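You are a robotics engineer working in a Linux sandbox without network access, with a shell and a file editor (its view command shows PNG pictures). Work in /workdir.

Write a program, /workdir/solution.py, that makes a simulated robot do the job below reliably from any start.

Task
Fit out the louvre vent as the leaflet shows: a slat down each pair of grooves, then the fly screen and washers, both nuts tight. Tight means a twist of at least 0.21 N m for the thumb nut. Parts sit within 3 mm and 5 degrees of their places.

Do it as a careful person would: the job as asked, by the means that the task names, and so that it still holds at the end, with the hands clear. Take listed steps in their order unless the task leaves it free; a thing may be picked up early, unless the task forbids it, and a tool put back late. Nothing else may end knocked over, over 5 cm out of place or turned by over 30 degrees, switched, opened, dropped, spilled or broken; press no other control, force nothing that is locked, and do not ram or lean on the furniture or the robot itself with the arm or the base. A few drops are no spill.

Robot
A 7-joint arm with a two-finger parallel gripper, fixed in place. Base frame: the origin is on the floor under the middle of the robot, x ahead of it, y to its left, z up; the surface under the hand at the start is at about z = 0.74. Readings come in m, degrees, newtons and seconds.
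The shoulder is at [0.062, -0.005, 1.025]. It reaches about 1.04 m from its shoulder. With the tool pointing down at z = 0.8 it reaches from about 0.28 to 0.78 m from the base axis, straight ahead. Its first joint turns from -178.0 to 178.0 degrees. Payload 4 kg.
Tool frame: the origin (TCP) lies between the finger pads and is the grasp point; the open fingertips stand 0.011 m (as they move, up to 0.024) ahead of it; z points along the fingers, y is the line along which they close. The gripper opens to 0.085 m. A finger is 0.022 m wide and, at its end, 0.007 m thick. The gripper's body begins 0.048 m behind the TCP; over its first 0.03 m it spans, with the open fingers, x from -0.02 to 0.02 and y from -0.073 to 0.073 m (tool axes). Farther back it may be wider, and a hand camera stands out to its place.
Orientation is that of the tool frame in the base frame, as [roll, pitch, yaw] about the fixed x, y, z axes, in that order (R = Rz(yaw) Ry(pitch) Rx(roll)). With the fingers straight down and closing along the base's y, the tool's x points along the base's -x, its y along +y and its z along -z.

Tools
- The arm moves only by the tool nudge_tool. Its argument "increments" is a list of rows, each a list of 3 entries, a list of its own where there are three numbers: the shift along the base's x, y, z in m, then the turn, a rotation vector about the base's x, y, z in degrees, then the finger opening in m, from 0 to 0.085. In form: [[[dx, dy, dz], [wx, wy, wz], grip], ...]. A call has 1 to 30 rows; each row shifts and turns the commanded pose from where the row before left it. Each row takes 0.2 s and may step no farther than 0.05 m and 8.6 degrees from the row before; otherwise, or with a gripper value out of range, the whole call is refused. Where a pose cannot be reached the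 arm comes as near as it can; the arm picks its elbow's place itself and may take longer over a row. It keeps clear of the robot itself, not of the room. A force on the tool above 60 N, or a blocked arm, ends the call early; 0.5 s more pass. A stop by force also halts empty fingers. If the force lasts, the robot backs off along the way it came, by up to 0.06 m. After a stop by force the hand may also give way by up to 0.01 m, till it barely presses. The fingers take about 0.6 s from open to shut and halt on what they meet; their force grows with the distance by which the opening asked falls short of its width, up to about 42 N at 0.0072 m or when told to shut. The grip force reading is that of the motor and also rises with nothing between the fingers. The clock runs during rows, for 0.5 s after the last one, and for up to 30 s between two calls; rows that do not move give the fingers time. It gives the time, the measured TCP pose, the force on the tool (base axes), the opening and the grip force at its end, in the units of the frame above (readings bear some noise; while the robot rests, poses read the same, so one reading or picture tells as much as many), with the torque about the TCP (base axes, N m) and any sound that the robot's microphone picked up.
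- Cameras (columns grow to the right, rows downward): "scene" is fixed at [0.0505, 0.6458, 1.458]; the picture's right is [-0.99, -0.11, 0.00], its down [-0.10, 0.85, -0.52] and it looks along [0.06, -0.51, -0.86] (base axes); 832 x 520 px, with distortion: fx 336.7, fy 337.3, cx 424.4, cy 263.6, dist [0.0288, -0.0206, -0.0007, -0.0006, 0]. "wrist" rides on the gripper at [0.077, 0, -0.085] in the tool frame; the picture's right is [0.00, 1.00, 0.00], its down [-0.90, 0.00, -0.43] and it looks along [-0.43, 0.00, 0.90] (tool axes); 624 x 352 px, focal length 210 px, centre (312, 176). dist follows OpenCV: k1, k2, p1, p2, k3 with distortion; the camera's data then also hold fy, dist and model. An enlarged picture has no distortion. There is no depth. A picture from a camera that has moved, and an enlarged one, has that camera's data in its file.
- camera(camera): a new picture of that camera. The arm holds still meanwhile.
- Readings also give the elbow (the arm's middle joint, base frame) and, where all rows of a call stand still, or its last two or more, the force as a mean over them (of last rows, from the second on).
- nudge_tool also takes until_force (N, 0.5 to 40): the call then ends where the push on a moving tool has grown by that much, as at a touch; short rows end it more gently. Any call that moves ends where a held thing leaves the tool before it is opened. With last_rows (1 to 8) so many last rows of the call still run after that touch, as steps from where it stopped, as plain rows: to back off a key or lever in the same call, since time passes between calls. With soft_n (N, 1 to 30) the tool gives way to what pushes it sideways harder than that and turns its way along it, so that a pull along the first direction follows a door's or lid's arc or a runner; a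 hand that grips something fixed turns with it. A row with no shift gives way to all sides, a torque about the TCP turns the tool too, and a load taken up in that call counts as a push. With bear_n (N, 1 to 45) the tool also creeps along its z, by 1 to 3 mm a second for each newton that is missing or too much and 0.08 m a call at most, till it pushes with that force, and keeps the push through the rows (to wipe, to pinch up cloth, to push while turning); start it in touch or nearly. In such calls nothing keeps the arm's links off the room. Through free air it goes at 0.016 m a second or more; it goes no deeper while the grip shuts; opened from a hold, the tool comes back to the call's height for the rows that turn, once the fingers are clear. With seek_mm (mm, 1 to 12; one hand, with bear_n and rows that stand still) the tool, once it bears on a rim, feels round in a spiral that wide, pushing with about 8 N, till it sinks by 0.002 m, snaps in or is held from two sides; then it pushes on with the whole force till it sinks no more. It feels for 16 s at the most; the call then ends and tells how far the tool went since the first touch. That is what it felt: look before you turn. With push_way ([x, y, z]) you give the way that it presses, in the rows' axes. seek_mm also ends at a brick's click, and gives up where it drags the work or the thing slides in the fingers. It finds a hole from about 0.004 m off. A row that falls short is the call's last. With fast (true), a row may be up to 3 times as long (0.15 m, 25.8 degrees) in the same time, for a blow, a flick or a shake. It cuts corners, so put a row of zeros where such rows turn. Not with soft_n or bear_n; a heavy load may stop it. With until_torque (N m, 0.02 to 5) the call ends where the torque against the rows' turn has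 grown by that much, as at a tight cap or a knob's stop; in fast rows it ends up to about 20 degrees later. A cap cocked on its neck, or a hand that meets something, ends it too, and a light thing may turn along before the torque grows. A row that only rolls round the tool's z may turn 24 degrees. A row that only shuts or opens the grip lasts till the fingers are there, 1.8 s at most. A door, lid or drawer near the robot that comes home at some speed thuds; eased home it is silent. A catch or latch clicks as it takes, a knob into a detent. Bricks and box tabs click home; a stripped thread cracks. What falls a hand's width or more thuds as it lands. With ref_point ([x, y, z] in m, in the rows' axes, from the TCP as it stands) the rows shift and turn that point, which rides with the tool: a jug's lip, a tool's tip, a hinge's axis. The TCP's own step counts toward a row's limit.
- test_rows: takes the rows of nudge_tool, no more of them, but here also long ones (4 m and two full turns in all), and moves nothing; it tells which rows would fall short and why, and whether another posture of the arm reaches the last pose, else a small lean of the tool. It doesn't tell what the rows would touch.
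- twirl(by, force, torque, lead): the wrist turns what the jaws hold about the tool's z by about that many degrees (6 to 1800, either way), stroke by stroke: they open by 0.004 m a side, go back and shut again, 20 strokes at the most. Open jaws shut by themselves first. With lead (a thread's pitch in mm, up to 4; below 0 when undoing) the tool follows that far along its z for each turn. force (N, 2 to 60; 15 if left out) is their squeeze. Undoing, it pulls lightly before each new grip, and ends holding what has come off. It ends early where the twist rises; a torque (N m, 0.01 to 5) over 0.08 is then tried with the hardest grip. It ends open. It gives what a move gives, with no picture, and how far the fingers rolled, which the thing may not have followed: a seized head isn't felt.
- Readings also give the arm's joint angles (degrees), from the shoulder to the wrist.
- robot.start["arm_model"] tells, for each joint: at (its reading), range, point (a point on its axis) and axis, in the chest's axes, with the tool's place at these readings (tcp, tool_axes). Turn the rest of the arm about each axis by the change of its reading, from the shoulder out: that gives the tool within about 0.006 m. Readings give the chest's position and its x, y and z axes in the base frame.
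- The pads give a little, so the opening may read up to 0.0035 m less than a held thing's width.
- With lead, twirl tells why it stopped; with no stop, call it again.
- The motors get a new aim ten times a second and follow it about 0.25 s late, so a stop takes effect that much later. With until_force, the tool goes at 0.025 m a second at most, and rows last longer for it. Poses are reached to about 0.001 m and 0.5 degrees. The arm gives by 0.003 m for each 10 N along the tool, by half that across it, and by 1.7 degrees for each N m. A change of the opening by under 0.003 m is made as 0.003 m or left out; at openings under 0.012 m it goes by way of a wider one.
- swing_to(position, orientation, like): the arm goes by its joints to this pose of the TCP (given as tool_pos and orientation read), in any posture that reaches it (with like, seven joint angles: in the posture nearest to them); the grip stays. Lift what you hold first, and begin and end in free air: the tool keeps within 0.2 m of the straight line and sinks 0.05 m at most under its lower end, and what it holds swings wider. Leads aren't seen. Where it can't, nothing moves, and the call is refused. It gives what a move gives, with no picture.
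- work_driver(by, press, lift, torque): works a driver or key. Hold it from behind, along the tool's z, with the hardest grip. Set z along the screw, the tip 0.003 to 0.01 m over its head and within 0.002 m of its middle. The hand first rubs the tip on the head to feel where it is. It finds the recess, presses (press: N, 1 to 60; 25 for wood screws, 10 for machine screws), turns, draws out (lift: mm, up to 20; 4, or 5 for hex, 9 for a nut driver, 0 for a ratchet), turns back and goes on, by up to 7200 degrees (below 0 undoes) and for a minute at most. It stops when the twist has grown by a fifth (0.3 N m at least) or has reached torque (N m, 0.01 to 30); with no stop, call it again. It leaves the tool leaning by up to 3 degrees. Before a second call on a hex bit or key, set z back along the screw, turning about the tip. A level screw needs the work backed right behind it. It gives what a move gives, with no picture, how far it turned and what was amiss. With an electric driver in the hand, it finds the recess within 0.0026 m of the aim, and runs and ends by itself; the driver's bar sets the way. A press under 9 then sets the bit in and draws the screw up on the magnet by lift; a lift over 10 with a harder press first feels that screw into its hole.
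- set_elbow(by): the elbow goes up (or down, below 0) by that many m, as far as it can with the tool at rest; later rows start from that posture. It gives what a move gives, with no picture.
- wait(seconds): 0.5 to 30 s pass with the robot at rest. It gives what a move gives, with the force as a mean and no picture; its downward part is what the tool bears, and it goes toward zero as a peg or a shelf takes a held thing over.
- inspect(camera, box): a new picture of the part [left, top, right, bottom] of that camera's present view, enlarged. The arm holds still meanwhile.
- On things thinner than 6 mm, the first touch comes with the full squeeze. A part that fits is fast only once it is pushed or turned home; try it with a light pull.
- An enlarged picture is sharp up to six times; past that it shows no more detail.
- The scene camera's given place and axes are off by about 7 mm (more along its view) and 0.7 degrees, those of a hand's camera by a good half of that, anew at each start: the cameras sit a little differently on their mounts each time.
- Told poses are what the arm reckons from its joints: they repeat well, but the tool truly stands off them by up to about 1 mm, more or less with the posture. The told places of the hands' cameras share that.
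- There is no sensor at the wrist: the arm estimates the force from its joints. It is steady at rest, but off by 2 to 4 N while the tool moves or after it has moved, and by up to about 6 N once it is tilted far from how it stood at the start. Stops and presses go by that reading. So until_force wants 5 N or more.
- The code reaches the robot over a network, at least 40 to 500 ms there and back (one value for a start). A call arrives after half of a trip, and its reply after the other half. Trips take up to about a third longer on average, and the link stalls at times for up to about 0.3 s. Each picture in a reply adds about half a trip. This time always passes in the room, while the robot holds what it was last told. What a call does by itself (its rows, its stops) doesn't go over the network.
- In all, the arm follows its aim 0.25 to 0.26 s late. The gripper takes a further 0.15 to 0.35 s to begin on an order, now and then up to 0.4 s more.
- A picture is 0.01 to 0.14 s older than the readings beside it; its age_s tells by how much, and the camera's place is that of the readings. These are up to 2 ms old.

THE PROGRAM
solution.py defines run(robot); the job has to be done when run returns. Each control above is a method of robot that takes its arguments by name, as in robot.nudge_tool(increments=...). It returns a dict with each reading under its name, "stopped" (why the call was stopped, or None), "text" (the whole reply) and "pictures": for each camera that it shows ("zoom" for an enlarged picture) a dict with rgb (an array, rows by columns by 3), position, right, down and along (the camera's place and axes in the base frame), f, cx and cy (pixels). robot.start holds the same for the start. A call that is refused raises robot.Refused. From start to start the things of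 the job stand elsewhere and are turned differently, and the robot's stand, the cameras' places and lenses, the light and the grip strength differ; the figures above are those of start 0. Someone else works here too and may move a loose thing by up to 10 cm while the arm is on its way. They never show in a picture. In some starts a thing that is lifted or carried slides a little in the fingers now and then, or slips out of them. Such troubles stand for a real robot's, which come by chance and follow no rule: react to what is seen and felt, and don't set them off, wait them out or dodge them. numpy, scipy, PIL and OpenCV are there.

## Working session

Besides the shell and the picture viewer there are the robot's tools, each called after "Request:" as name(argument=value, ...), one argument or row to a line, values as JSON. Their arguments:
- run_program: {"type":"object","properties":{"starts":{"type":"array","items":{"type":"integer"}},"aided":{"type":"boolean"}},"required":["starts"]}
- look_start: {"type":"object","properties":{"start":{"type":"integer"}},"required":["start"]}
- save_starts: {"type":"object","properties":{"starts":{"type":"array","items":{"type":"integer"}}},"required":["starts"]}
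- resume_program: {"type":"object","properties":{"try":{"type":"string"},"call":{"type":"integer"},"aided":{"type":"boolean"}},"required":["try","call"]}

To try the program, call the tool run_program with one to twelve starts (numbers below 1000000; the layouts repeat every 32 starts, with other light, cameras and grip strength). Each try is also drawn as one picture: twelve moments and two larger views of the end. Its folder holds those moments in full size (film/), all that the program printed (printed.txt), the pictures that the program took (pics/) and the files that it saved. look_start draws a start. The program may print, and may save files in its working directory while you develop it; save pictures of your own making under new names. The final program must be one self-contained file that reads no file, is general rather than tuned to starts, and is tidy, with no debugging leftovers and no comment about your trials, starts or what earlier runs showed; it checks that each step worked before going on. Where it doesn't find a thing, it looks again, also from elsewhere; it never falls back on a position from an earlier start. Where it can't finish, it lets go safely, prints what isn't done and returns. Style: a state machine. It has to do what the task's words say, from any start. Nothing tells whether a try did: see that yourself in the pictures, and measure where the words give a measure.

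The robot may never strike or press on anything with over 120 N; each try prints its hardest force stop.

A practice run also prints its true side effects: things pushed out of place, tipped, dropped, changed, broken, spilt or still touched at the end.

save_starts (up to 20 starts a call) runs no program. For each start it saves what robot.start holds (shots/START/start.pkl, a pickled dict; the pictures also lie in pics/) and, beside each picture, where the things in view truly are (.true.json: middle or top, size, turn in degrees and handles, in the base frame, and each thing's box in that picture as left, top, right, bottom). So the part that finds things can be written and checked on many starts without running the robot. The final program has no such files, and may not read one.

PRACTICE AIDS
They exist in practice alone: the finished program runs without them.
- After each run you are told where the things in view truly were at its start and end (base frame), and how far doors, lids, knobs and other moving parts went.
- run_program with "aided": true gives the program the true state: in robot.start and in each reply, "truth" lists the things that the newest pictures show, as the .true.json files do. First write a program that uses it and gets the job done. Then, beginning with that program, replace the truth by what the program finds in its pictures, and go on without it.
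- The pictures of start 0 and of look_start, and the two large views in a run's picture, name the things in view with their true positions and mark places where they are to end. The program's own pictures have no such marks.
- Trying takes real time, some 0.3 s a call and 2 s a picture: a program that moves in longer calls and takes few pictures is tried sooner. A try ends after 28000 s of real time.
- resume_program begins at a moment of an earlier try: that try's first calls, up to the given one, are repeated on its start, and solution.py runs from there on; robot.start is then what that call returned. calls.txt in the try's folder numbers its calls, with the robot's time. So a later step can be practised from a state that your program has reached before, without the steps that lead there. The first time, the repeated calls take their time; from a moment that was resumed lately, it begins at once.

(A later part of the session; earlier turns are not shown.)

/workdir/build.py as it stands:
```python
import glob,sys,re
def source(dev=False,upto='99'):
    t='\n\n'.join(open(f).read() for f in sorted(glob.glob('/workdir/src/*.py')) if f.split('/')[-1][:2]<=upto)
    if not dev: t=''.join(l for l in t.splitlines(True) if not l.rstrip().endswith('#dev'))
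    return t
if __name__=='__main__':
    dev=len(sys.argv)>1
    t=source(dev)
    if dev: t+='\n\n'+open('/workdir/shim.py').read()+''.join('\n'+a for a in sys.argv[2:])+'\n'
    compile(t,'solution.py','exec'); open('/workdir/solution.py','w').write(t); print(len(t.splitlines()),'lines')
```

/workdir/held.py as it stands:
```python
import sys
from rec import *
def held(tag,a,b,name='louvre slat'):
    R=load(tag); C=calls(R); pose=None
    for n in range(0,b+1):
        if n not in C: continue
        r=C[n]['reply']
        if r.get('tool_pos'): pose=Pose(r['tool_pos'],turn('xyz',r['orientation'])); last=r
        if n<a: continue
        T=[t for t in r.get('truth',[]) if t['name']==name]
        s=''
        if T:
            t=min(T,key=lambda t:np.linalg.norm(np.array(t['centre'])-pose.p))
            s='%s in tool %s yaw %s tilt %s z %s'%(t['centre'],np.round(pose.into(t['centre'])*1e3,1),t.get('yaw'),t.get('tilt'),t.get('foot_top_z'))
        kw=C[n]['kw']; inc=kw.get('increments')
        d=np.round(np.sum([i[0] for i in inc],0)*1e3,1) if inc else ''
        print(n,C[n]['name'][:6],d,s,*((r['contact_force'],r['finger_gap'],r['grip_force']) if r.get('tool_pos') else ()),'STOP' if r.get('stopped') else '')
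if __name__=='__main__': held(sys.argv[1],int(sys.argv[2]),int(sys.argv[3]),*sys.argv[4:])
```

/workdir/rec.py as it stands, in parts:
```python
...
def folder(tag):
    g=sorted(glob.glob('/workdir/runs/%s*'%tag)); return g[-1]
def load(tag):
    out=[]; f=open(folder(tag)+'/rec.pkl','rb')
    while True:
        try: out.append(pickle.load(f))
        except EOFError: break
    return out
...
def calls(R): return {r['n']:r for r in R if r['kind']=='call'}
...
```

```bash
cd /workdir && sed -i "s|g=sorted(glob.glob('/workdir/runs/%s\*'%tag)); return g\[-1\]|return '/workdir/runs/'+tag|" rec.py && grep -n "def folder" -A1 rec.py; grep -vE " fit \[| travel " runs/012_start0/log.txt | cut -c1-170 | sed -n '8,200p' | grep -v "groove [0-9]"; python held.py 012_start0 264 275
```

```text
6:def folder(tag):
7-    return '/workdir/runs/'+tag
33 74s slats 6 ([0.3572 0.4304 0.8027] [0.4488 0.4259 0.8027] [0.4028 0.4282 0.8027] [0.4946 0.4236 0.8027] [0.5402 0.4212 0.8027] [0.3115 0.4332 0.8027])
33 74s STATE choose_step
33 74s STATE take_slat
33 74s plan 0 slat 5 -1 0.0260 (30 0.0000 16.00 16 139.46)
55 115s STATE insert_slat
60 125s slat shift -0.0513
69 135s enter 0.0000 0.0070 at [0.5237 -0.0211 -7.25] rise -0.0428 [0.2000 -0.7000 -2.40]
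71 138s enter 0.0000 0.0280 at [-0.2905 0.7140 -28.05] rise -0.1097 [0.0000 -0.4000 -2.40]
74 143s STATE inspect_slats
83 166s STATE choose_step
83 166s STATE take_slat
83 166s plan 1 slat 0 -1 0.0360 (20 0.0000 16.00 16 102.36)
103 201s STATE insert_slat
108 212s slat shift -0.0745
119 224s enter 0.0000 0.0070 at [-0.3420 -0.3381 -7.19] rise -0.1386 [-0.3000 -1.30 -1.20]
121 227s enter 0.0000 0.0360 at [-0.1134 -0.2084 -35.51] rise -0.1333 [0.6000 -2.10 -2.10]
124 232s STATE inspect_slats
133 255s STATE choose_step
133 255s STATE take_slat
133 255s plan 2 slat 2 -1 0.0360 (20 0.0000 16.00 16 90.91)
149 286s STATE insert_slat
154 296s slat shift -0.0702
165 309s enter 0.0000 0.0070 at [-0.2268 0.6746 -5.58] rise -0.6536 [0.1000 -1.60 3.20]
167 312s enter 0.0000 0.0360 at [2.20 1.80 -35.53] rise None [3.00 -5.80 4.30]
169 316s STATE square_slat
169 316s stand -0.1325 8.04
188 356s STATE insert_slat
198 382s slat shift -0.9558
198 382s STATE square_slat
198 382s stand -0.1325 8.04
217 423s STATE insert_slat
227 449s slat shift -0.1387
238 462s enter 0.0000 0.0070 at [0.6659 0.2550 -6.76] rise -0.1919 [0.6000 -1.00 -0.9000]
240 464s enter 0.0000 0.0360 at [0.2418 0.2366 -36.13] rise -0.1733 [1.40 -2.90 -0.3000]
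243 469s STATE inspect_slats
252 493s STATE choose_step
252 493s STATE take_slat
252 493s plan 3 slat 1 -1 0.0360 (20 0.0000 16.00 16 97.09)
270 526s STATE insert_slat
271 528s   stop: swing_to the held thing left the tool; the commanded pose is now the measured one
271 528s SETBACK a move was cut short
275 531s END real 436.26 cpu 14.45
264 nudge_ [-0.1 -0.3 -0.5] [0.45, 0.426, 0.775] in tool [-13.5   1.2  35.5] yaw -93.0 tilt 0 z [0.748, 0.802] [1.4, 0.0, 2.2] 0.022 0.1 
265 camera  [0.45, 0.426, 0.775] in tool [-13.5   1.2  35.5] yaw -93.0 tilt 0 z [0.748, 0.802] 
266 inspec  [0.45, 0.426, 0.775] in tool [-13.5   1.2  35.5] yaw -93.0 tilt 0 z [0.748, 0.802] 
267 nudge_ [0. 0. 0.] [0.45, 0.425, 0.775] in tool [-13.1   0.9  35. ] yaw -93.0 tilt 0 z [0.748, 0.802] [0.4, 1.3, 1.7] 0.0061 40.7 
268 wait  [0.45, 0.425, 0.775] in tool [-13.1   0.8  35. ] yaw -93.0 tilt 0 z [0.748, 0.802] [0.4, 1.0, 1.6] 0.0061 40.9 
269 inspec  [0.45, 0.425, 0.775] in tool [-13.1   0.8  35. ] yaw -93.0 tilt 0 z [0.748, 0.802] 
270 nudge_ [ 0.  -0.1 80. ] [0.449, 0.426, 0.855] in tool [-12.6   0.1  35.3] yaw -93.0 tilt 0 z [0.828, 0.882] [-1.0, -0.1, 0.8] 0.0061 41.5 
271 swing_  [0.47, 0.419, 0.778] in tool [-37.6  33.6 111.3] yaw -93.0 tilt 62 z [0.763, 0.794] [0.9, 1.2, 2.5] 0.0 34.1 STOP
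272 camera  [0.47, 0.419, 0.778] in tool [-37.6  33.6 111.3] yaw -93.0 tilt 62 z [0.763, 0.794] 
273 nudge_ [  0.   0. 100.] [0.47, 0.419, 0.778] in tool [-71.9  36.1 205.7] yaw -93.0 tilt 62 z [0.763, 0.794] [1.6, 0.2, 3.4] 0.0 33.6 
274 camera  [0.47, 0.419, 0.778] in tool [-71.9  36.1 205.7] yaw -93.0 tilt 62 z [0.763, 0.794] 
275 camera  [0.47, 0.419, 0.778] in tool [-71.9  36.1 205.7] yaw -93.0 tilt 62 z [0.763, 0.794] 
```

View /workdir/runs/012_start0/film.png

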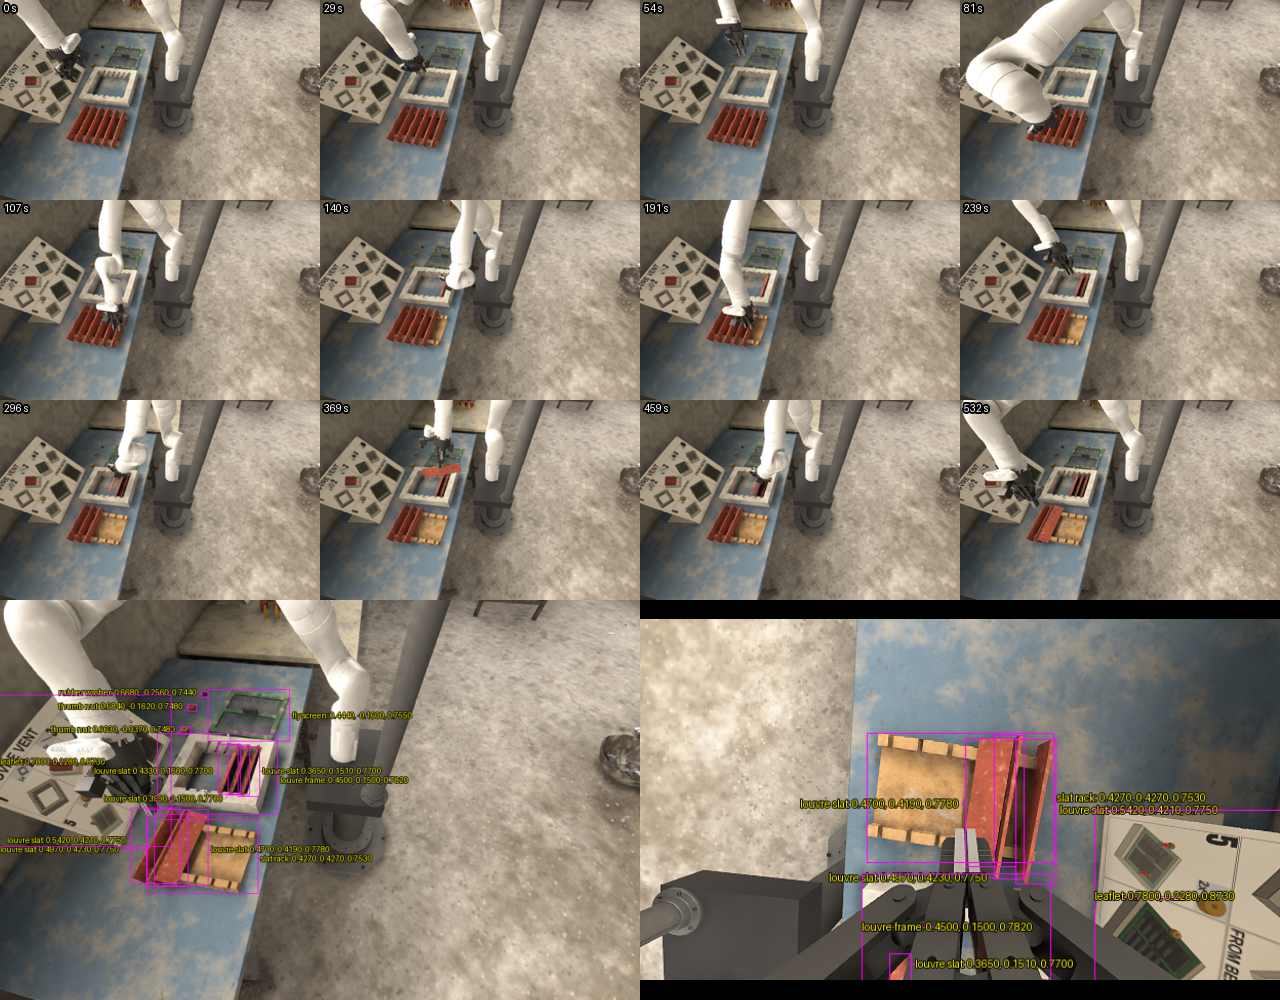

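```bash
cd /workdir && for s in 3 6; do echo == $s; awk '/STATE find_screen/{f=1} f' runs/012_start$s/log.txt | grep -vE " travel |stop:|choose_step|<genexpr>| twirl " | grep -vE "fit .*(take_ring|find_rings|take_screen|find_screen)" | sed 's/doubt.*views/v/' | cut -c1-150; done
```

```text
== 3
348 628s STATE find_screen
352 638s STATE take_screen
366 662s STATE fit_screen
370 665s fit [-0.05 0.03 -0.05 0.03 0.02 -0.02] sup 0.99 412 v (368 369 370) screen_in_hand
370 665s screen moved [0.0733 0.3035 -0.1624] [0.0317 0.1172 0.0362]
371 665s fit [-0.03 0.61 0.04 0.00 0.00 0.00] sup 0.82 199 v (371) measure_vent
379 675s enter [0.0000 0.0000] True [0.1062 0.2772 30.32] [-0.6000 -0.6000 1.40]
380 677s down True [0.0062 0.2773 7.72] [-2.40 -0.2000 3.40]
383 680s fit [-0.00 0.10 -0.14 -0.04 0.04 0.09] sup 0.92 265 v (383) fit_screen
383 680s STATE find_rings
386 683s ring washer 0.7995 0.9894 [0.6040 -0.0916 0.7479]
387 683s ring washer 0.6603 0.0612 [0.7532 -0.0812 0.7479]
390 687s ring nut 0.9070 0.7857 [0.7164 -0.2300 0.7559]
391 687s ring nut 0.8922 0.8333 [0.6083 -0.2435 0.7559]
392 687s ring washer 0.5788 0.9053 [0.7567 -0.0863 0.7479]
393 687s ring washer 0.5422 0.0109 [0.7193 -0.2052 0.7479]
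394 687s ring washer 0.5263 0.0492 [0.6104 -0.2194 0.7479]
394 687s STATE take_ring
394 687s plan washer 350 [0.0000 0.0000 0.0180] -89.93
404 705s gripped 0.0195
405 705s ring moved [-0.5140 0.2723 -0.2789] [-0.0000 -0.0467 -0.0000] 0.9692
406 708s STATE fit_ring
410 717s ring moved [-0.0403 0.0268 -0.0324] [-0.0000 -0.0415 0.0000] 0.9077
411 717s fit [0.22 -0.86 0.06 0.00 0.00 -0.03] sup 0.92 128 v (411) measure_vent
420 727s enter [0.0000 0.0000] True [0.6412 0.3594 -5.57] [-0.2000 0.1000 0.9000]
421 728s down True [-0.4282 -0.5077 0.6310] [1.90 -1.00 1.40]
424 732s fit [0.13 -0.31 -0.02 0.00 -0.21 0.00] sup 0.80 79 v (424) fit_ring
424 732s STATE take_ring
424 732s plan washer 350 [0.0000 0.0000 0.0180] 90.03
438 755s gripped 0.0200
439 755s ring moved [-0.1932 0.0036 -0.1511] [0.0000 -0.0354 0.0000] 0.9692
440 758s STATE fit_ring
443 765s ring moved [-0.2729 0.0007 -0.3622] [-0.0000 0.3666 0.0000] 1.00
444 765s fit [-0.40 0.09 0.07 0.00 0.00 0.08] sup 1.00 130 v (444) measure_vent
453 774s enter [0.0000 0.0000] True [0.0691 0.0311 -4.55] [0.7000 -0.6000 1.30]
454 776s down True [-0.3276 0.2253 -0.0437] [-0.6000 1.00 2.30]
457 779s fit [0.18 0.23 -0.44 0.00 0.08 0.00] sup 0.96 95 v (457) fit_ring
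457 779s STATE take_ring
457 779s plan nut 340 [0.0000 0.0000 0.0095] -89.89
468 798s gripped 0.0301
469 798s ring moved [0.2729 0.1788 0.0765] [0.0000 0.1408 0.0000] 0.8676
470 801s STATE fit_ring
474 811s ring moved [-0.0369 -0.0470 -0.0639] [0.0000 0.3238 -0.0000] 0.6857
475 811s fit [0.68 -0.32 -0.00 0.00 0.00 -0.08] sup 0.93 116 v (475) measure_vent
480 816s enter [0.0000 0.0000] True [0.0581 -0.0557 -4.81] [-0.8000 0.5000 0.4000]
481 818s down True [-0.0734 0.1939 0.0900] [0.3000 0.8000 -0.2000]
484 820s fit [-0.87 0.05 -1.73 0.00 4.34 0.00] sup 0.71 70 v (484) fit_ring
484 820s STATE tighten_nut
500 1022s fit [-0.92 0.30 -1.44 0.00 4.72 0.00] sup 0.66 65 v (500) tighten_nut
500 1022s STATE take_ring
500 1022s plan nut 340 [0.0000 0.0000 0.0095] 90.03
511 1041s gripped 0.0296
512 1041s ring moved [-0.6515 -0.1231 -0.8194] [-0.0000 1.53 0.0000] 0.8429
513 1044s STATE fit_ring
516 1050s ring moved [-1.09 -0.0503 -1.38] [-0.0000 1.32 -0.0000] 0.7571
517 1050s fit [-0.85 0.33 -0.01 0.00 0.00 0.01] sup 0.93 113 v (517) measure_vent
526 1060s enter [0.0000 0.0000] False [-0.6539 0.3281 -2.56] [-1.90 -0.1000 1.00]
528 1061s ring moved [-1.38 -0.0914 -1.81] [-0.0000 2.76 -0.0000] 0.7042
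536 1070s enter [0.0014 0.0000] False [2.10 -0.6609 -4.07] [-2.00 0.4000 0.9000]
538 1072s ring moved [-0.0673 -0.0133 -0.1372] [-0.0000 0.2925 -0.0000] 0.7000
543 1078s enter [-0.0014 0.0000] False [-1.20 0.0948 -4.23] [-0.1000 0.5000 0.8000]
545 1079s ring moved [-0.0084 -0.0196 -0.0087] [-0.0000 0.4773 -0.0000] 0.6806
551 1086s enter [0.0007 0.0012] False [0.7675 1.84 -4.35] [-1.20 0.0000 -0.1000]
553 1087s ring moved [0.0740 -0.0016 0.0811] [-0.0000 0.3793 -0.0000] 0.6806
561 1095s enter [-0.0007 -0.0012] True [-0.8120 -0.9200 -4.59] [-1.00 -0.3000 1.30]
562 1096s down False [-1.21 -0.4959 3.31] [-1.20 -0.8000 0.7000]
565 1099s fit [-0.01 -0.34 -4.12 0.00 5.25 0.00] sup 0.20 19 v (565) fit_ring
565 1099s STATE tighten_nut
583 1240s fit [0.38 -0.09 0.73 0.00 0.99 0.00] sup 0.40 40 v (583) tighten_nut
583 1240s STATE finish
585 1244s END real 1131.05 cpu 28.24
== 6
317 506s STATE find_screen
321 515s STATE take_screen
337 538s STATE fit_screen
342 543s fit [-0.27 0.02 -0.18 -0.04 -0.12 0.01] sup 0.99 464 v (340 341 342) screen_in_hand
342 543s screen moved [0.1672 1.26 -0.6561] [-0.0699 -0.0634 0.2867]
343 543s fit [-0.09 -0.35 -0.48 0.00 0.00 0.09] sup 0.94 243 v (343) measure_vent
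351 551s enter [0.0000 0.0000] True [0.1999 -0.3308 30.21] [0.3000 -0.2000 -1.80]
352 552s down True [0.3472 -0.2312 7.72] [0.6000 -0.3000 4.70]
355 556s fit [0.76 -0.54 -0.39 0.07 0.06 0.01] sup 0.95 292 v (355) fit_screen
355 556s STATE find_rings
358 557s ring nut 0.9242 0.7128 [0.6077 -0.1724 0.7558]
359 557s ring washer 0.7382 1.00 [0.6086 -0.2239 0.7478]
360 557s ring washer 0.6259 0.9895 [0.6628 -0.2401 0.7478]
363 560s ring nut 0.9336 0.8061 [0.6645 -0.4058 0.7558]
363 560s STATE take_ring
363 560s plan washer 300 [0.0000 0.0000 0.0180] -89.81
377 576s gripped 0.0204
378 576s ring moved [0.5522 0.9504 0.3896] [-0.0000 -0.0200 0.0000] 0.8333
379 578s STATE fit_ring
382 583s ring moved [-0.0681 0.0658 -0.1115] [-0.0000 0.0482 -0.0000] 0.8788
383 583s fit [0.39 0.28 0.09 0.00 0.00 -0.07] sup 0.87 125 v (383) measure_vent
392 590s enter [0.0000 0.0000] True [-0.5726 -0.0612 -4.60] [1.20 -0.8000 -1.00]
393 591s down True [0.2654 0.1299 -0.5985] [1.10 0.1000 0.2000]
396 594s fit [0.95 0.09 -0.36 0.00 0.29 0.00] sup 0.86 85 v (396) fit_ring
396 594s STATE take_ring
396 594s plan washer 340 [0.0000 0.0000 0.0180] 90.12
407 610s gripped 0.0199
408 610s ring moved [-0.4753 0.5961 -0.0980] [-0.0000 0.3490 0.0000] 0.9848
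409 612s STATE fit_ring
412 619s ring moved [-0.3362 0.0031 -0.4518] [-0.0000 0.3096 0.0000] 0.9848
413 619s fit [-0.77 -0.96 0.08 0.00 0.00 -0.04] sup 0.77 109 v (413) measure_vent
422 626s enter [0.0000 0.0000] True [-0.0844 -0.7351 -5.12] [0.9000 -0.7000 0.3000]
423 628s down True [0.0826 0.3970 -0.4157] [0.9000 1.10 1.60]
426 630s fit [0.42 0.50 -0.62 0.00 0.18 0.00] sup 0.90 89 v (426) fit_ring
426 630s STATE take_ring
426 630s plan nut 340 [0.0000 0.0000 0.0095] -89.91
438 648s gripped 0.0297
439 648s ring moved [-0.1290 0.0269 -0.1664] [-0.0000 0.3227 0.0000] 0.8261
440 650s STATE fit_ring
443 658s ring moved [-0.3391 0.1025 -0.4570] [0.0000 0.2184 -0.0000] 0.7246
444 658s fit [0.93 0.64 0.08 0.00 0.00 -0.02] sup 0.90 119 v (444) measure_vent
453 665s enter [0.0000 0.0000] False [0.2666 0.5097 -1.56] [-0.6000 -1.00 -0.4000]
455 666s ring moved [0.4373 -0.0045 0.5266] [-0.0000 0.2884 -0.0000] 0.7826
463 672s enter [0.0014 0.0000] True [0.8587 0.1905 -4.75] [-0.4000 1.40 0.5000]
464 673s down False [0.4759 -0.1088 -0.9456] [1.00 -0.5000 -1.80]
467 676s fit [-0.50 -0.32 -2.05 0.00 3.51 0.00] sup 0.73 72 v (467) fit_ring
467 676s STATE tighten_nut
482 873s fit [-0.75 -0.38 -1.49 0.00 2.33 0.00] sup 0.62 60 v (482) tighten_nut
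482 873s STATE take_ring
482 873s plan nut 330 [-0.0002 0.0000 0.0108] 90.07
493 889s gripped 0.0280
494 889s ring moved [-1.04 0.1735 -0.4059] [-0.0000 1.80 -0.0000] 0.8194
495 892s STATE fit_ring
499 900s ring moved [-1.95 -0.1004 -3.26] [-0.0000 4.89 -0.0000] 0.7162
500 900s fit [-0.82 -0.32 -0.18 0.00 0.00 0.04] sup 0.93 126 v (500) measure_vent
509 907s enter [0.0000 0.0000] False [0.2112 -0.1810 -3.70] [-0.7000 -0.8000 0.5000]
511 908s ring moved [-0.3147 -0.0466 -0.6665] [-0.0000 0.7490 -0.0000] 0.7297
519 915s enter [0.0014 0.0000] False [1.04 -0.1905 -4.18] [0.8000 -0.3000 -1.10]
521 916s ring moved [-0.0017 -0.0211 -0.0397] [-0.0000 0.2322 0.0000] 0.7297
523 918s enter [-0.0014 0.0000] True [-1.39 -0.2114 -4.43] [0.8000 0.2000 1.60]
524 919s down False [-1.31 0.0547 3.57] [0.2000 0.3000 0.2000]
527 921s fit [-0.08 -0.27 -1.05 0.00 2.79 0.00] sup 0.17 16 v (527) fit_ring
527 921s STATE tighten_nut
545 1165s fit [0.73 -0.17 -3.04 0.00 7.13 0.00] sup 0.39 37 v (545) tighten_nut
545 1165s STATE finish
548 1171s END real 1131.96 cpu 26.41
```

```bash
cd /workdir && python rec.py 012_start3 469 474 512 516 518 528 484 565 500; python held.py 012_start3 508 566 "thumb nut" | grep -vE "nudge_ \[ *-?0\.[0-9] +-?0\.[0-9] +-?0\.[0-9]\]" | cut -c1-170
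```

```text
508 nudge_ [  0.1  -0.7 -19.1] [0.608, -0.245, 0.748] in tool [ 0.5  0.2 17.3] yaw -163.0 tilt 0 z [0.74, 0.756] [-1.0, 1.1, -0.3] 0.0451 0.0 
509 inspec  [0.608, -0.245, 0.748] in tool [ 0.5  0.2 17.3] yaw -163.0 tilt 0 z [0.74, 0.756] 
510 nudge_ [0. 0. 0.] [0.608, -0.245, 0.748] in tool [ 0.3  0.3 17.6] yaw -163.0 tilt 1 z [0.74, 0.756] [-0.5, 0.7, -0.1] 0.0296 24.9 
511 wait  [0.608, -0.245, 0.748] in tool [ 0.3  0.3 17.6] yaw -163.0 tilt 1 z [0.74, 0.756] [-0.6, 0.7, -0.1] 0.0296 24.4 
512 inspec  [0.608, -0.245, 0.748] in tool [ 0.3  0.3 17.6] yaw -163.0 tilt 1 z [0.74, 0.756] 
513 nudge_ [ 0.  0. 90.] [0.608, -0.245, 0.838] in tool [ 0.5  0.1 17.7] yaw -163.0 tilt 1 z [0.83, 0.846] [0.1, 0.4, -2.6] 0.0296 24.4 
514 swing_  [0.503, -0.057, 0.855] in tool [ 0.1 -0.  17.8] yaw -89.0 tilt 1 z [0.847, 0.864] [0.1, -0.8, -0.3] 0.0296 24.8 
515 swing_  [0.451, 0.037, 0.865] in tool [-0.4  0.3 17. ] yaw -53.0 tilt 1 z [0.856, 0.873] [-0.2, -0.4, -1.0] 0.0296 24.3 
516 inspec  [0.451, 0.037, 0.864] in tool [-0.5  0.3 18. ] yaw -53.0 tilt 1 z [0.856, 0.873] 
517 camera  [0.451, 0.037, 0.864] in tool [-0.5  0.3 18. ] yaw -53.0 tilt 1 z [0.856, 0.873] 
518 inspec  [0.451, 0.037, 0.864] in tool [-0.5  0.3 18. ] yaw -53.0 tilt 1 z [0.856, 0.873] 
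519 nudge_ [ -1.5   0.7 -26. ] [0.45, 0.039, 0.838] in tool [ 0.6  0.8 17.8] yaw -52.0 tilt 3 z [0.829, 0.847] [-1.0, -1.3, 0.3] 0.0296 24.6 
526 nudge_ [-0.5 -0.6 -8.1] [0.449, 0.037, 0.833] in tool [-0.3  0.4 17.4] yaw -53.0 tilt 2 z [0.824, 0.842] [-1.9, -0.1, 1.0] 0.0296 25.0 STOP
527 nudge_ [ 0.2  0.6 10.6] [0.449, 0.038, 0.844] in tool [-0.3 -0.2 17.4] yaw -53.0 tilt 3 z [0.835, 0.853] [-1.1, 1.1, -0.9] 0.0296 24.5 
528 inspec  [0.45, 0.038, 0.844] in tool [-0.3  0.8 17.4] yaw -53.0 tilt 3 z [0.835, 0.853] 
529 nudge_ [ 0.   1.8 -3. ] [0.449, 0.041, 0.84] in tool [ 0.2  0.2 17.9] yaw -52.0 tilt 5 z [0.831, 0.85] [-0.8, 0.9, -1.2] 0.0296 24.8 
530 nudge_ [0.1 0.1 0. ] [0.449, 0.041, 0.841] in tool [ 0.4  0.2 17. ] yaw -53.0 tilt 5 z [0.831, 0.85] [-0.8, 0.9, -1.2] 0.0296 24.9 
531 nudge_ [ 0.1  0.1 -0. ] [0.45, 0.042, 0.84] in tool [ 0.4  0.7 17.8] yaw -53.0 tilt 5 z [0.83, 0.85] [-1.9, 0.4, -1.5] 0.0296 24.8 
535 nudge_ [ 0.  -0.1  0.3] [0.449, 0.04, 0.841] in tool [-0.   0.7 17.2] yaw -53.0 tilt 5 z [0.831, 0.85] [-0.8, 0.6, -1.7] 0.0296 25.1 
536 nudge_ [ 0.8  0.8 -8.2] [0.45, 0.042, 0.834] in tool [ 0.4  0.5 16.9] yaw -53.0 tilt 4 z [0.824, 0.843] [-2.0, 0.4, 0.9] 0.0296 24.7 STOP
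537 nudge_ [-0.7 -0.8 12.1] [0.449, 0.041, 0.846] in tool [ 0.3  0.5 17.1] yaw -53.0 tilt 5 z [0.836, 0.855] [-1.2, 0.4, -1.9] 0.0296 25.2 
538 inspec  [0.449, 0.041, 0.846] in tool [ 0.3  0.5 17.1] yaw -53.0 tilt 5 z [0.836, 0.855] 
539 nudge_ [-0.  -2.7 -4.7] [0.449, 0.038, 0.841] in tool [ 0.7  0.2 17.1] yaw -53.0 tilt 5 z [0.831, 0.85] [-0.2, 0.8, 0.1] 0.0296 25.0 
540 nudge_ [0.  0.5 0.1] [0.449, 0.038, 0.841] in tool [ 0.3  0.1 17.3] yaw -53.0 tilt 5 z [0.831, 0.851] [0.0, -0.1, -0.9] 0.0296 24.4 
541 nudge_ [ 0.   0.4 -0.1] [0.449, 0.039, 0.841] in tool [ 0.4  0.2 16.9] yaw -53.0 tilt 5 z [0.831, 0.85] [0.4, -0.4, -1.0] 0.0296 24.8 
542 nudge_ [ 0.  -0.3  0.1] [0.449, 0.039, 0.841] in tool [ 0.7  0.2 17. ] yaw -53.0 tilt 5 z [0.831, 0.85] [0.5, 0.4, -1.3] 0.0296 25.0 
543 nudge_ [ 0.  -0.2 -7.8] [0.449, 0.039, 0.833] in tool [ 0.5  0.2 18. ] yaw -53.0 tilt 5 z [0.824, 0.843] [-0.1, 0.5, 0.8] 0.0296 24.7 STOP
544 nudge_ [ 0.1 -0.2 12.2] [0.449, 0.038, 0.846] in tool [ 0.1  0.3 17.4] yaw -53.0 tilt 4 z [0.836, 0.856] [-0.6, 0.1, -1.8] 0.0296 25.0 
545 inspec  [0.449, 0.038, 0.846] in tool [ 0.1  0.3 17.4] yaw -53.0 tilt 4 z [0.836, 0.855] 
546 nudge_ [-1.1  1.9 -5. ] [0.448, 0.041, 0.84] in tool [ 0.5 -0.  17.7] yaw -53.0 tilt 5 z [0.83, 0.85] [-0.4, 0.0, -0.4] 0.0296 24.7 
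547 nudge_ [-0.2 -0.   0.3] [0.448, 0.041, 0.84] in tool [ 0.5  0.1 17.7] yaw -53.0 tilt 5 z [0.831, 0.85] [-0.4, 0.1, -0.4] 0.0296 24.9 
548 nudge_ [-0.2 -0.   0.3] [0.448, 0.04, 0.841] in tool [-0.2 -0.  17.5] yaw -53.0 tilt 5 z [0.831, 0.851] [-1.0, 0.5, -1.0] 0.0296 25.2 
551 nudge_ [-0.2  0.1 -8. ] [0.447, 0.041, 0.834] in tool [ 0.6 -0.1 16.9] yaw -53.0 tilt 5 z [0.824, 0.843] [-1.2, 0.0, -0.1] 0.0296 24.3 STOP
552 nudge_ [ 0.6 -0.1 12.4] [0.448, 0.041, 0.846] in tool [ 0.7  0.7 17.1] yaw -53.0 tilt 4 z [0.836, 0.855] [-0.1, -0.1, -2.7] 0.0296 24.7 
553 inspec  [0.448, 0.041, 0.846] in tool [ 0.7  0.7 17.1] yaw -53.0 tilt 4 z [0.836, 0.855] 
554 nudge_ [ 2.9 -1.7 -4.7] [0.451, 0.039, 0.841] in tool [ 0.4  0.7 17.2] yaw -53.0 tilt 5 z [0.831, 0.851] [-0.1, -1.0, 0.1] 0.0296 24.4 
555 nudge_ [-0.1  0.2 -0. ] [0.45, 0.039, 0.841] in tool [ 0.5 -0.2 17.4] yaw -53.0 tilt 5 z [0.831, 0.851] [-0.2, -0.9, 0.1] 0.0296 25.3 
556 nudge_ [-0.   0.3 -0.1] [0.451, 0.039, 0.841] in tool [-0.3  0.4 17.1] yaw -53.0 tilt 5 z [0.831, 0.85] [-0.7, -0.4, 0.0] 0.0296 24.7 
557 nudge_ [-0.3 -0.3 -0. ] [0.451, 0.039, 0.841] in tool [-0.   0.7 17.6] yaw -53.0 tilt 5 z [0.831, 0.851] [-1.2, 0.1, -0.9] 0.0296 24.2 
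558 nudge_ [-0.1 -0.  -0.3] [0.451, 0.039, 0.841] in tool [-0.1  0.5 17.2] yaw -53.0 tilt 5 z [0.831, 0.851] [-1.3, 0.0, -0.7] 0.0296 25.0 
560 nudge_ [ 0.1  0.3 -0. ] [0.451, 0.039, 0.84] in tool [-0.3  0.7 17.7] yaw -53.0 tilt 5 z [0.831, 0.85] [-0.9, -0.5, -0.6] 0.0296 24.6 
561 nudge_ [-0.3 -0.4 -7.6] [0.45, 0.039, 0.833] in tool [ 0.2  0.2 17.6] yaw -53.0 tilt 5 z [0.824, 0.843] [-1.0, -0.3, 1.3] 0.0296 25.1 
562 nudge_ [ 0.3  0.2 -3.4] [0.45, 0.039, 0.833] in tool [ 0.6  0.6 17.5] yaw -53.0 tilt 5 z [0.824, 0.843] [-1.2, -0.8, 0.7] 0.0296 24.5 STOP
563 nudge_ [0. 0. 0.] [0.454, 0.076, 0.807] in tool [34.1  4.4 47.8] yaw 64.0 tilt 180 z [0.799, 0.815] [-0.9, -0.7, 0.5] 0.0435 0.0 
564 nudge_ [ 0.  0. 40.] [0.454, 0.076, 0.807] in tool [28.8  3.6 88.1] yaw 64.0 tilt 180 z [0.799, 0.815] [-1.4, 0.7, -1.5] 0.0435 0.0 
565 inspec  [0.454, 0.076, 0.807] in tool [28.8  3.6 88.1] yaw 64.0 tilt 180 z [0.799, 0.815] 
566 swing_  [0.454, 0.076, 0.807] in tool [39.5  4.4 75.9] yaw 64.0 tilt 180 z [0.799, 0.815] [-1.4, -0.2, 0.8] 0.0435 0.1 
```

View /workdir/v1.png

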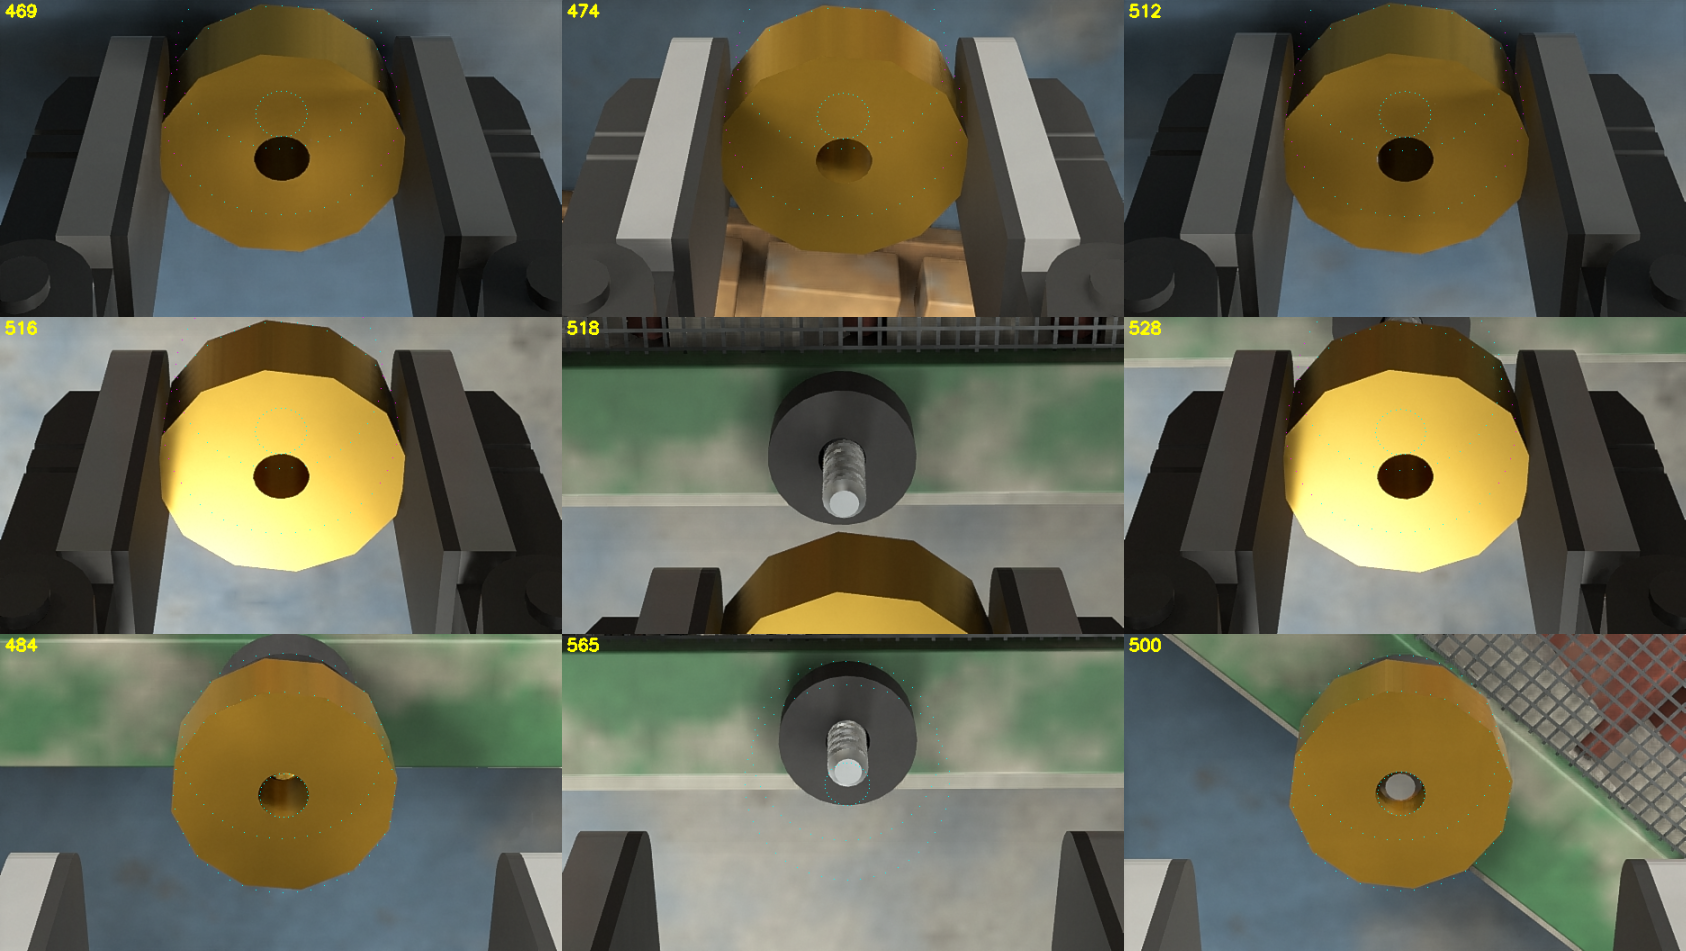

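```bash
cd /workdir && grep -h " twirl " runs/012_start2/log.txt runs/012_start10/log.txt runs/012_start6/log.txt| grep -v stop: | cut -c1-420 | head -14; python - <<'EOF'
from rec import *
R=load('012_start2'); C=calls(R)
for n,c in C.items():
    if c['name']=='twirl' and c['reply']['stopped']: print(c['reply']['text'])
EOF
grep -hE "enter .* at |slat shift" runs/012_start{1,2,3,6,10}/log.txt | awk '/shift/{printf "\n%s shift %s",$1,$5} /enter/{printf " | %s %s r %s F %s %s %s",$4,$5,$11,$12,$13,$14}'; echo; grep -h " groove [0-9]" runs/012_start3/log.txt | cut -c1-100 | head -24
```

```text
450 864s twirl r_gap: 0.0447 grip_force: 0.1 joint angles: [56.2, 45.2, 43.2, 90.8, -34.7, 58.0, -172.4] elbow: [0.2332, 0.247, 1.3179] chest position: [-0.0001, -0.0001, 1.0247] chest axes: [[1.0, 0.0, 0.0], [0.0, 1.0, 0.0], [0.0, 0.0, 1.0]] fingers rolled: 800.0 strokes: 5 [0.0571 -0.1473 2.79]
451 936s twirl er_gap: 0.042 grip_force: 0.0 joint angles: [55.9, 45.7, 44.0, 90.6, -36.5, 59.0, -170.8] elbow: [0.237, 0.2479, 1.3151] chest position: [-0.0001, -0.0001, 1.0247] chest axes: [[1.0, 0.0, 0.0], [0.0, 1.0, 0.0], [0.0, 0.0, 1.0]] fingers rolled: 900.0 strokes: 6 [0.2571 -0.1474 4.49]
452 989s twirl 0, 90.7, -18.4, 51.6, -94.5] elbow: [0.265, 0.1842, 1.3431] chest position: [-0.0001, -0.0001, 1.0247] chest axes: [[1.0, 0.0, 0.0], [0.0, 1.0, 0.0], [0.0, 0.0, 1.0]] fingers rolled: 490.0 strokes: 5 stopped: the twist at the wrist rose to the torque asked for [0.5570 -0.4476 5.39]
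497 1121s twirl gap: 0.042 grip_force: 0.1 joint angles: [42.5, 44.4, 60.3, 106.5, -46.1, 57.0, -172.9] elbow: [0.2862, 0.1949, 1.3221] chest position: [-0.0001, -0.0001, 1.0247] chest axes: [[1.0, 0.0, 0.0], [0.0, 1.0, 0.0], [0.0, 0.0, 1.0]] fingers rolled: 1020.0 strokes: 6 [0.3117 0.0977 2.85]
498 1193s twirl _gap: 0.042 grip_force: 0.0 joint angles: [42.4, 44.6, 59.3, 106.0, -45.1, 56.7, -174.4] elbow: [0.2869, 0.1959, 1.3198] chest position: [-0.0001, -0.0001, 1.0247] chest axes: [[1.0, 0.0, 0.0], [0.0, 1.0, 0.0], [0.0, 0.0, 1.0]] fingers rolled: 900.0 strokes: 6 [0.7117 -0.2023 6.05]
499 1232s twirl 1, 105.1, -14.6, 43.6, -55.8] elbow: [0.285, 0.071, 1.3729] chest position: [-0.0001, -0.0001, 1.0247] chest axes: [[1.0, 0.0, 0.0], [0.0, 1.0, 0.0], [0.0, 0.0, 1.0]] fingers rolled: 259.0 strokes: 4 stopped: the twist at the wrist rose to the torque asked for [-0.1883 0.4978 7.05]
487 757s twirl _gap: 0.0432 grip_force: 0.1 joint angles: [11.5, 45.0, 64.1, 109.0, -48.4, 58.7, -171.5] elbow: [0.3571, 0.0519, 1.3189] chest position: [-0.0001, 0.0001, 1.0249] chest axes: [[1.0, 0.0, 0.0], [0.0, 1.0, 0.0], [0.0, 0.0, 1.0]] fingers rolled: 830.0 strokes: 6 [-0.2648 -0.0830 2.16]
488 828s twirl _gap: 0.0424 grip_force: 0.2 joint angles: [12.2, 45.5, 65.0, 109.5, -49.5, 58.5, -170.8] elbow: [0.3591, 0.0551, 1.3158] chest position: [-0.0001, 0.0001, 1.0249] chest axes: [[1.0, 0.0, 0.0], [0.0, 1.0, 0.0], [0.0, 0.0, 1.0]] fingers rolled: 900.0 strokes: 6 [0.0181 -0.0833 3.66]
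489 881s twirl , 108.9, -25.1, 44.5, -66.2] elbow: [0.2939, -0.0291, 1.373] chest position: [-0.0001, 0.0001, 1.0249] chest axes: [[1.0, 0.0, 0.0], [0.0, 1.0, 0.0], [0.0, 0.0, 1.0]] fingers rolled: 464.0 strokes: 5 stopped: the twist at the wrist rose to the torque asked for [-0.1940 -0.0124 3.66]
529 994s twirl p: 0.0448 grip_force: 0.1 joint angles: [-16.8, 47.9, 69.6, 110.2, -52.1, 61.2, -156.2] elbow: [0.3599, -0.0998, 1.3029] chest position: [-0.0001, 0.0001, 1.0249] chest axes: [[1.0, 0.0, 0.0], [0.0, 1.0, 0.0], [0.0, 0.0, 1.0]] fingers rolled: 1030.0 strokes: 6 [-0.0671 -0.1339 3.47]
530 1054s twirl _gap: 0.0448 grip_force: 0.0 joint angles: [-16.0, 49.5, 71.4, 110.1, -53.4, 62.6, -165.7] elbow: [0.3691, -0.098, 1.294] chest position: [-0.0001, 0.0001, 1.0249] chest axes: [[1.0, 0.0, 0.0], [0.0, 1.0, 0.0], [0.0, 0.0, 1.0]] fingers rolled: 730.0 strokes: 5 [0.7102 -0.4886 5.57]
531 1108s twirl  109.3, -27.6, 45.2, -50.6] elbow: [0.2572, -0.1421, 1.3688] chest position: [-0.0001, 0.0001, 1.0249] chest axes: [[1.0, 0.0, 0.0], [0.0, 1.0, 0.0], [0.0, 0.0, 1.0]] fingers rolled: 439.0 strokes: 5 stopped: the twist at the wrist rose to the torque asked for [-0.2794 -0.2043 7.27]
477 747s twirl nger_gap: 0.044 grip_force: 0.1 joint angles: [65.1, 41.4, 70.4, 121.7, -50.3, 54.3, -175.2] elbow: [0.1879, 0.2531, 1.3359] chest position: [0.0, -0.0001, 1.0247] chest axes: [[1.0, 0.0, 0.0], [0.0, 1.0, 0.0], [0.0, 0.0, 1.0]] fingers rolled: 840.0 strokes: 6 [0.1804 0.6371 2.60]
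478 819s twirl nger_gap: 0.044 grip_force: 0.1 joint angles: [65.0, 41.5, 70.0, 121.8, -50.5, 53.8, -175.3] elbow: [0.1888, 0.2533, 1.3359] chest position: [0.0, -0.0001, 1.0247] chest axes: [[1.0, 0.0, 0.0], [0.0, 1.0, 0.0], [0.0, 0.0, 1.0]] fingers rolled: 900.0 strokes: 6 [0.2804 0.6373 5.10]
time_s: 989.2
tool_pos: [0.5, 0.2634, 0.8377]
orientation: [-179.8, 0.9, -79.1]
contact_force: [2.8, -0.3, 2.4]
mean force: [2.75, -0.45, 2.6]
moment: [0.05, 0.47, -0.01]
finger_gap: 0.0425
grip_force: 0.1
joint angles: [43.2, 40.6, 21.0, 90.7, -18.4, 51.6, -94.5]
elbow: [0.265, 0.1842, 1.3431]
chest position: [-0.0001, -0.0001, 1.0247]
chest axes: [[1.0, 0.0, 0.0], [0.0, 1.0, 0.0], [0.0, 0.0, 1.0]]
fingers rolled: 490.0
strokes: 5
stopped: the twist at the wrist rose to the torque asked for
time_s: 1232.5
tool_pos: [0.5, 0.0355, 0.836]
orientation: [179.6, -0.9, -64.5]
contact_force: [2.2, -0.1, 2.5]
mean force: [2.28, -0.07, 2.42]
moment: [0.08, 0.25, 0.02]
finger_gap: 0.042
grip_force: 0.0
joint angles: [18.9, 33.8, 20.1, 105.1, -14.6, 43.6, -55.8]
elbow: [0.285, 0.071, 1.3729]
chest position: [-0.0001, -0.0001, 1.0247]
chest axes: [[1.0, 0.0, 0.0], [0.0, 1.0, 0.0], [0.0, 0.0, 1.0]]
fingers rolled: 259.0
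strokes: 4
stopped: the twist at the wrist rose to the torque asked for

64 shift -0.0150 | 0.0000 0.0070 r -0.0150 F [-0.9000 -0.8000 -3.40] | 0.0000 0.0260 r -0.0845 F [-1.30 0.5000 -2.70]
115 shift -0.0254 | 0.0000 0.0070 r -0.0593 F [-1.00 0.7000 -1.60] | 0.0000 0.0360 r -0.1138 F [-1.30 1.20 -1.50]
160 shift -0.0481 | 0.0000 0.0070 r -0.0575 F [-1.40 0.0000 -1.20] | 0.0000 0.0360 r -0.1255 F [-0.6000 -0.7000 -2.50]
208 shift -0.0106 | 0.0000 0.0070 r -0.0846 F [-1.10 0.3000 -0.8000] | 0.0000 0.0360 r -0.0426 F [-0.5000 0.0000 -1.80]
254 shift -0.0319 | 0.0000 0.0070 r -0.0680 F [-0.7000 0.5000 -2.50] | 0.0000 0.0360 r -0.0704 F [-1.20 -1.20 -1.30]
306 shift -0.0406 | 0.0000 0.0070 r -0.0908 F [-0.8000 0.1000 -1.20] | 0.0000 0.0360 r -0.0729 F [-1.50 1.20 -4.10]
52 shift -0.0643 | 0.0000 0.0070 r -0.0948 F [2.40 -1.50 1.30] | 0.0000 0.0260 r -0.0838 F [1.00 -1.70 2.70]
103 shift -0.0538 | 0.0000 0.0070 r -0.0884 F [3.70 -1.70 2.20] | 0.0000 0.0360 r -0.0843 F [2.50 -1.30 0.8000]
151 shift -0.0398 | 0.0000 0.0070 r -0.0603 F [1.40 -1.60 1.20] | 0.0000 0.0360 r -0.0679 F [2.50 -1.60 1.40]
202 shift -0.0490 | 0.0000 0.0070 r -0.0835 F [3.60 -1.20 1.00] | 0.0000 0.0360 r -0.0670 F [3.00 -0.8000 2.00]
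248 shift -0.0479 | 0.0000 0.0070 r -0.1237 F [2.10 -1.00 2.20] | 0.0000 0.0360 r -0.1225 F [2.20 -2.00 2.60]
293 shift -0.0429 | 0.0000 0.0070 r -0.0624 F [2.70 -0.5000 1.10] | 0.0000 0.0360 r -0.0252 F [1.60 -1.50 1.40]
53 shift -0.0214 | 0.0000 0.0070 r -0.0226 F [2.40 -1.20 0.0000] | 0.0000 0.0280 r -0.0492 F [1.60 -1.10 1.80]
99 shift -0.0624 | 0.0000 0.0070 r 2.27 F [0.5000 1.00 4.50]
137 shift -0.1843 | -0.7000 0.0070 r -0.2168 F [3.50 -0.4000 0.6000] | -0.7000 0.0360 r -0.2248 F [0.5000 -0.8000 -0.8000]
182 shift -0.0567 | 0.0000 0.0070 r -0.0935 F [1.10 -1.10 0.0000] | 0.0000 0.0360 r -0.0934 F [1.90 -1.60 0.8000]
230 shift -0.0310 | 0.0000 0.0070 r -0.0538 F [2.20 0.0000 -0.3000] | 0.0000 0.0360 r -0.0358 F [1.60 -0.9000 -1.60]
275 shift -0.0080 | 0.0000 0.0070 r -0.0305 F [2.70 -0.7000 -1.30] | 0.0000 0.0360 r -0.0304 F [2.40 -0.6000 0.2000]
323 shift -0.0313 | 0.0000 0.0070 r -0.0351 F [2.10 -0.9000 -0.4000] | 0.0000 0.0360 r -0.0353 F [1.60 -0.5000 2.00]
60 shift -0.0033 | 0.0000 0.0070 r -0.0572 F [-3.00 0.3000 -0.3000] | 0.0000 0.0260 r -0.0213 F [-2.20 1.40 1.10]
109 shift -0.0104 | 0.0000 0.0070 r -0.0627 F [-2.10 -0.9000 1.20] | 0.0000 0.0340 r -0.1263 F [-2.70 -0.3000 1.10]
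161 shift 0.0379 | 0.0000 0.0070 r -0.0019 F [-0.4000 -0.3000 0.9000] | 0.0000 0.0340 r -0.1543 F [-1.20 -0.3000 0.8000]
203 shift -0.1291 | 0.0000 0.0070 r -0.1425 F [-1.30 1.00 0.0000] | 0.0000 0.0360 r -0.2584 F [-2.10 0.0000 0.0000]
245 shift -0.0691 | 0.0000 0.0070 r 0.0168 F [0.3000 0.6000 -2.60] | 0.0000 0.0360 r -0.1844 F [0.7000 1.30 -2.40]
291 shift 0.0115 | 0.0000 0.0070 r 0.0030 F [-3.00 -1.50 0.1000] | 0.0000 0.0360 r -0.0417 F [-2.20 -0.9000 -0.3000]
59 shift 0.1002 | 0.0000 0.0070 r 0.0639 F [-3.80 -0.1000 -0.8000] | 0.0000 0.0260 r 0.0732 F [-3.70 1.40 -1.20]
109 shift -0.0266 | 0.0000 0.0070 r -0.0515 F [-4.10 0.5000 -1.20] | 0.0000 0.0360 r -0.0876 F [-4.30 -0.1000 -0.7000]
156 shift 0.0265 | 0.0000 0.0070 r 0.0209 F [-4.10 0.6000 -2.80] | 0.0000 0.0360 r 0.0034 F [-4.60 1.50 -2.00]
201 shift -0.0032 | 0.0000 0.0070 r -0.0003 F [-3.70 0.2000 -0.6000] | 0.0000 0.0360 r -0.0036 F [-4.00 0.4000 -1.10]
249 shift 0.0082 | 0.0000 0.0070 r 0.0100 F [-3.10 1.30 -0.4000] | 0.0000 0.0360 r -0.0150 F [-3.70 0.2000 -0.8000]
296 shift -0.0179 | 0.0000 0.0070 r -0.0461 F [-3.20 -0.8000 -0.4000] | 0.0000 0.0360 r -0.0251 F [-3.70 -0.2000 -0.4000]
78 140s groove 0 0.5000 [0.0551 0.0324] [0.2789 0.3566]
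78 140s groove 1 0.1157 [2.14 1.16] [0.3286 0.3699]
78 140s groove 2 0.0097 [1.06 2.38] [-0.0631 -0.0457]
78 140s groove 3 0.0268 [3.71 4.92] [-0.0740 -0.0559]
78 140s groove 4 0.0000 [-0.0000 0.0000] [-0.0714 -0.0614]
78 140s groove 5 0.0000 [0.0000 -0.0000] [-0.0664 -0.0542]
161 294s groove 0 0.5820 [0.0668 -0.0453] [0.2866 0.3620]
161 294s groove 1 0.5164 [-0.6093 -0.6356] [0.3027 0.3769]
161 294s groove 2 0.3929 [-3.43 -3.37] [0.2633 0.3825]
161 294s groove 3 0.0089 [1.86 4.16] [-0.0682 -0.0538]
161 294s groove 4 0.0000 [-0.0000 0.0000] [-0.0741 -0.0565]
161 294s groove 5 0.0000 [-0.0000 0.0000] [-0.0646 -0.0547]
207 377s groove 0 0.4918 [0.1562 0.0315] [0.2819 0.3589]
207 377s groove 1 0.5902 [-0.6955 -0.6059] [0.2973 0.3796]
207 377s groove 2 0.6518 [-0.4581 -0.6735] [0.3016 0.3778]
207 377s groove 3 0.3839 [4.02 4.24] [0.0634 0.3781]
207 377s groove 4 0.0000 [-0.0000 0.0000] [-0.0647 -0.0526]
207 377s groove 5 0.0082 [2.22 1.03] [-0.0646 -0.0483]
255 463s groove 0 0.5082 [0.0071 -0.1484] [0.2854 0.3612]
255 463s groove 1 0.6066 [-0.8409 -0.7742] [0.3019 0.3778]
255 463s groove 2 0.7768 [-0.7566 -0.9100] [0.3008 0.3813]
255 463s groove 3 0.7377 [-0.9382 -0.6807] [0.2997 0.3851]
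255 463s groove 4 0.0000 [0.0000 -0.0000] [-0.0586 -0.0466]
255 463s groove 5 0.0000 [-0.0000 0.0000] [-0.0621 -0.0457]
```

```bash
cd /workdir && grep -hE "groove 0" runs/012_start3/log.txt runs/012_start6/log.txt | cut -c1-20 | tr '\n' ' '; python rec.py 012_start3 77 78 207 347 -raw && cp v1.png v2.png
```

```text
78 140s groove 0 0.5 161 294s groove 0 0. 207 377s groove 0 0. 255 463s groove 0 0. 297 541s groove 0 0. 348 628s groove 0 0. 85 156s groove 0 0.4 133 230s groove 0 0. 179 305s groove 0 0. 228 379s groove 0 0. 270 438s groove 0 0. 317 506s groove 0 0. 
```

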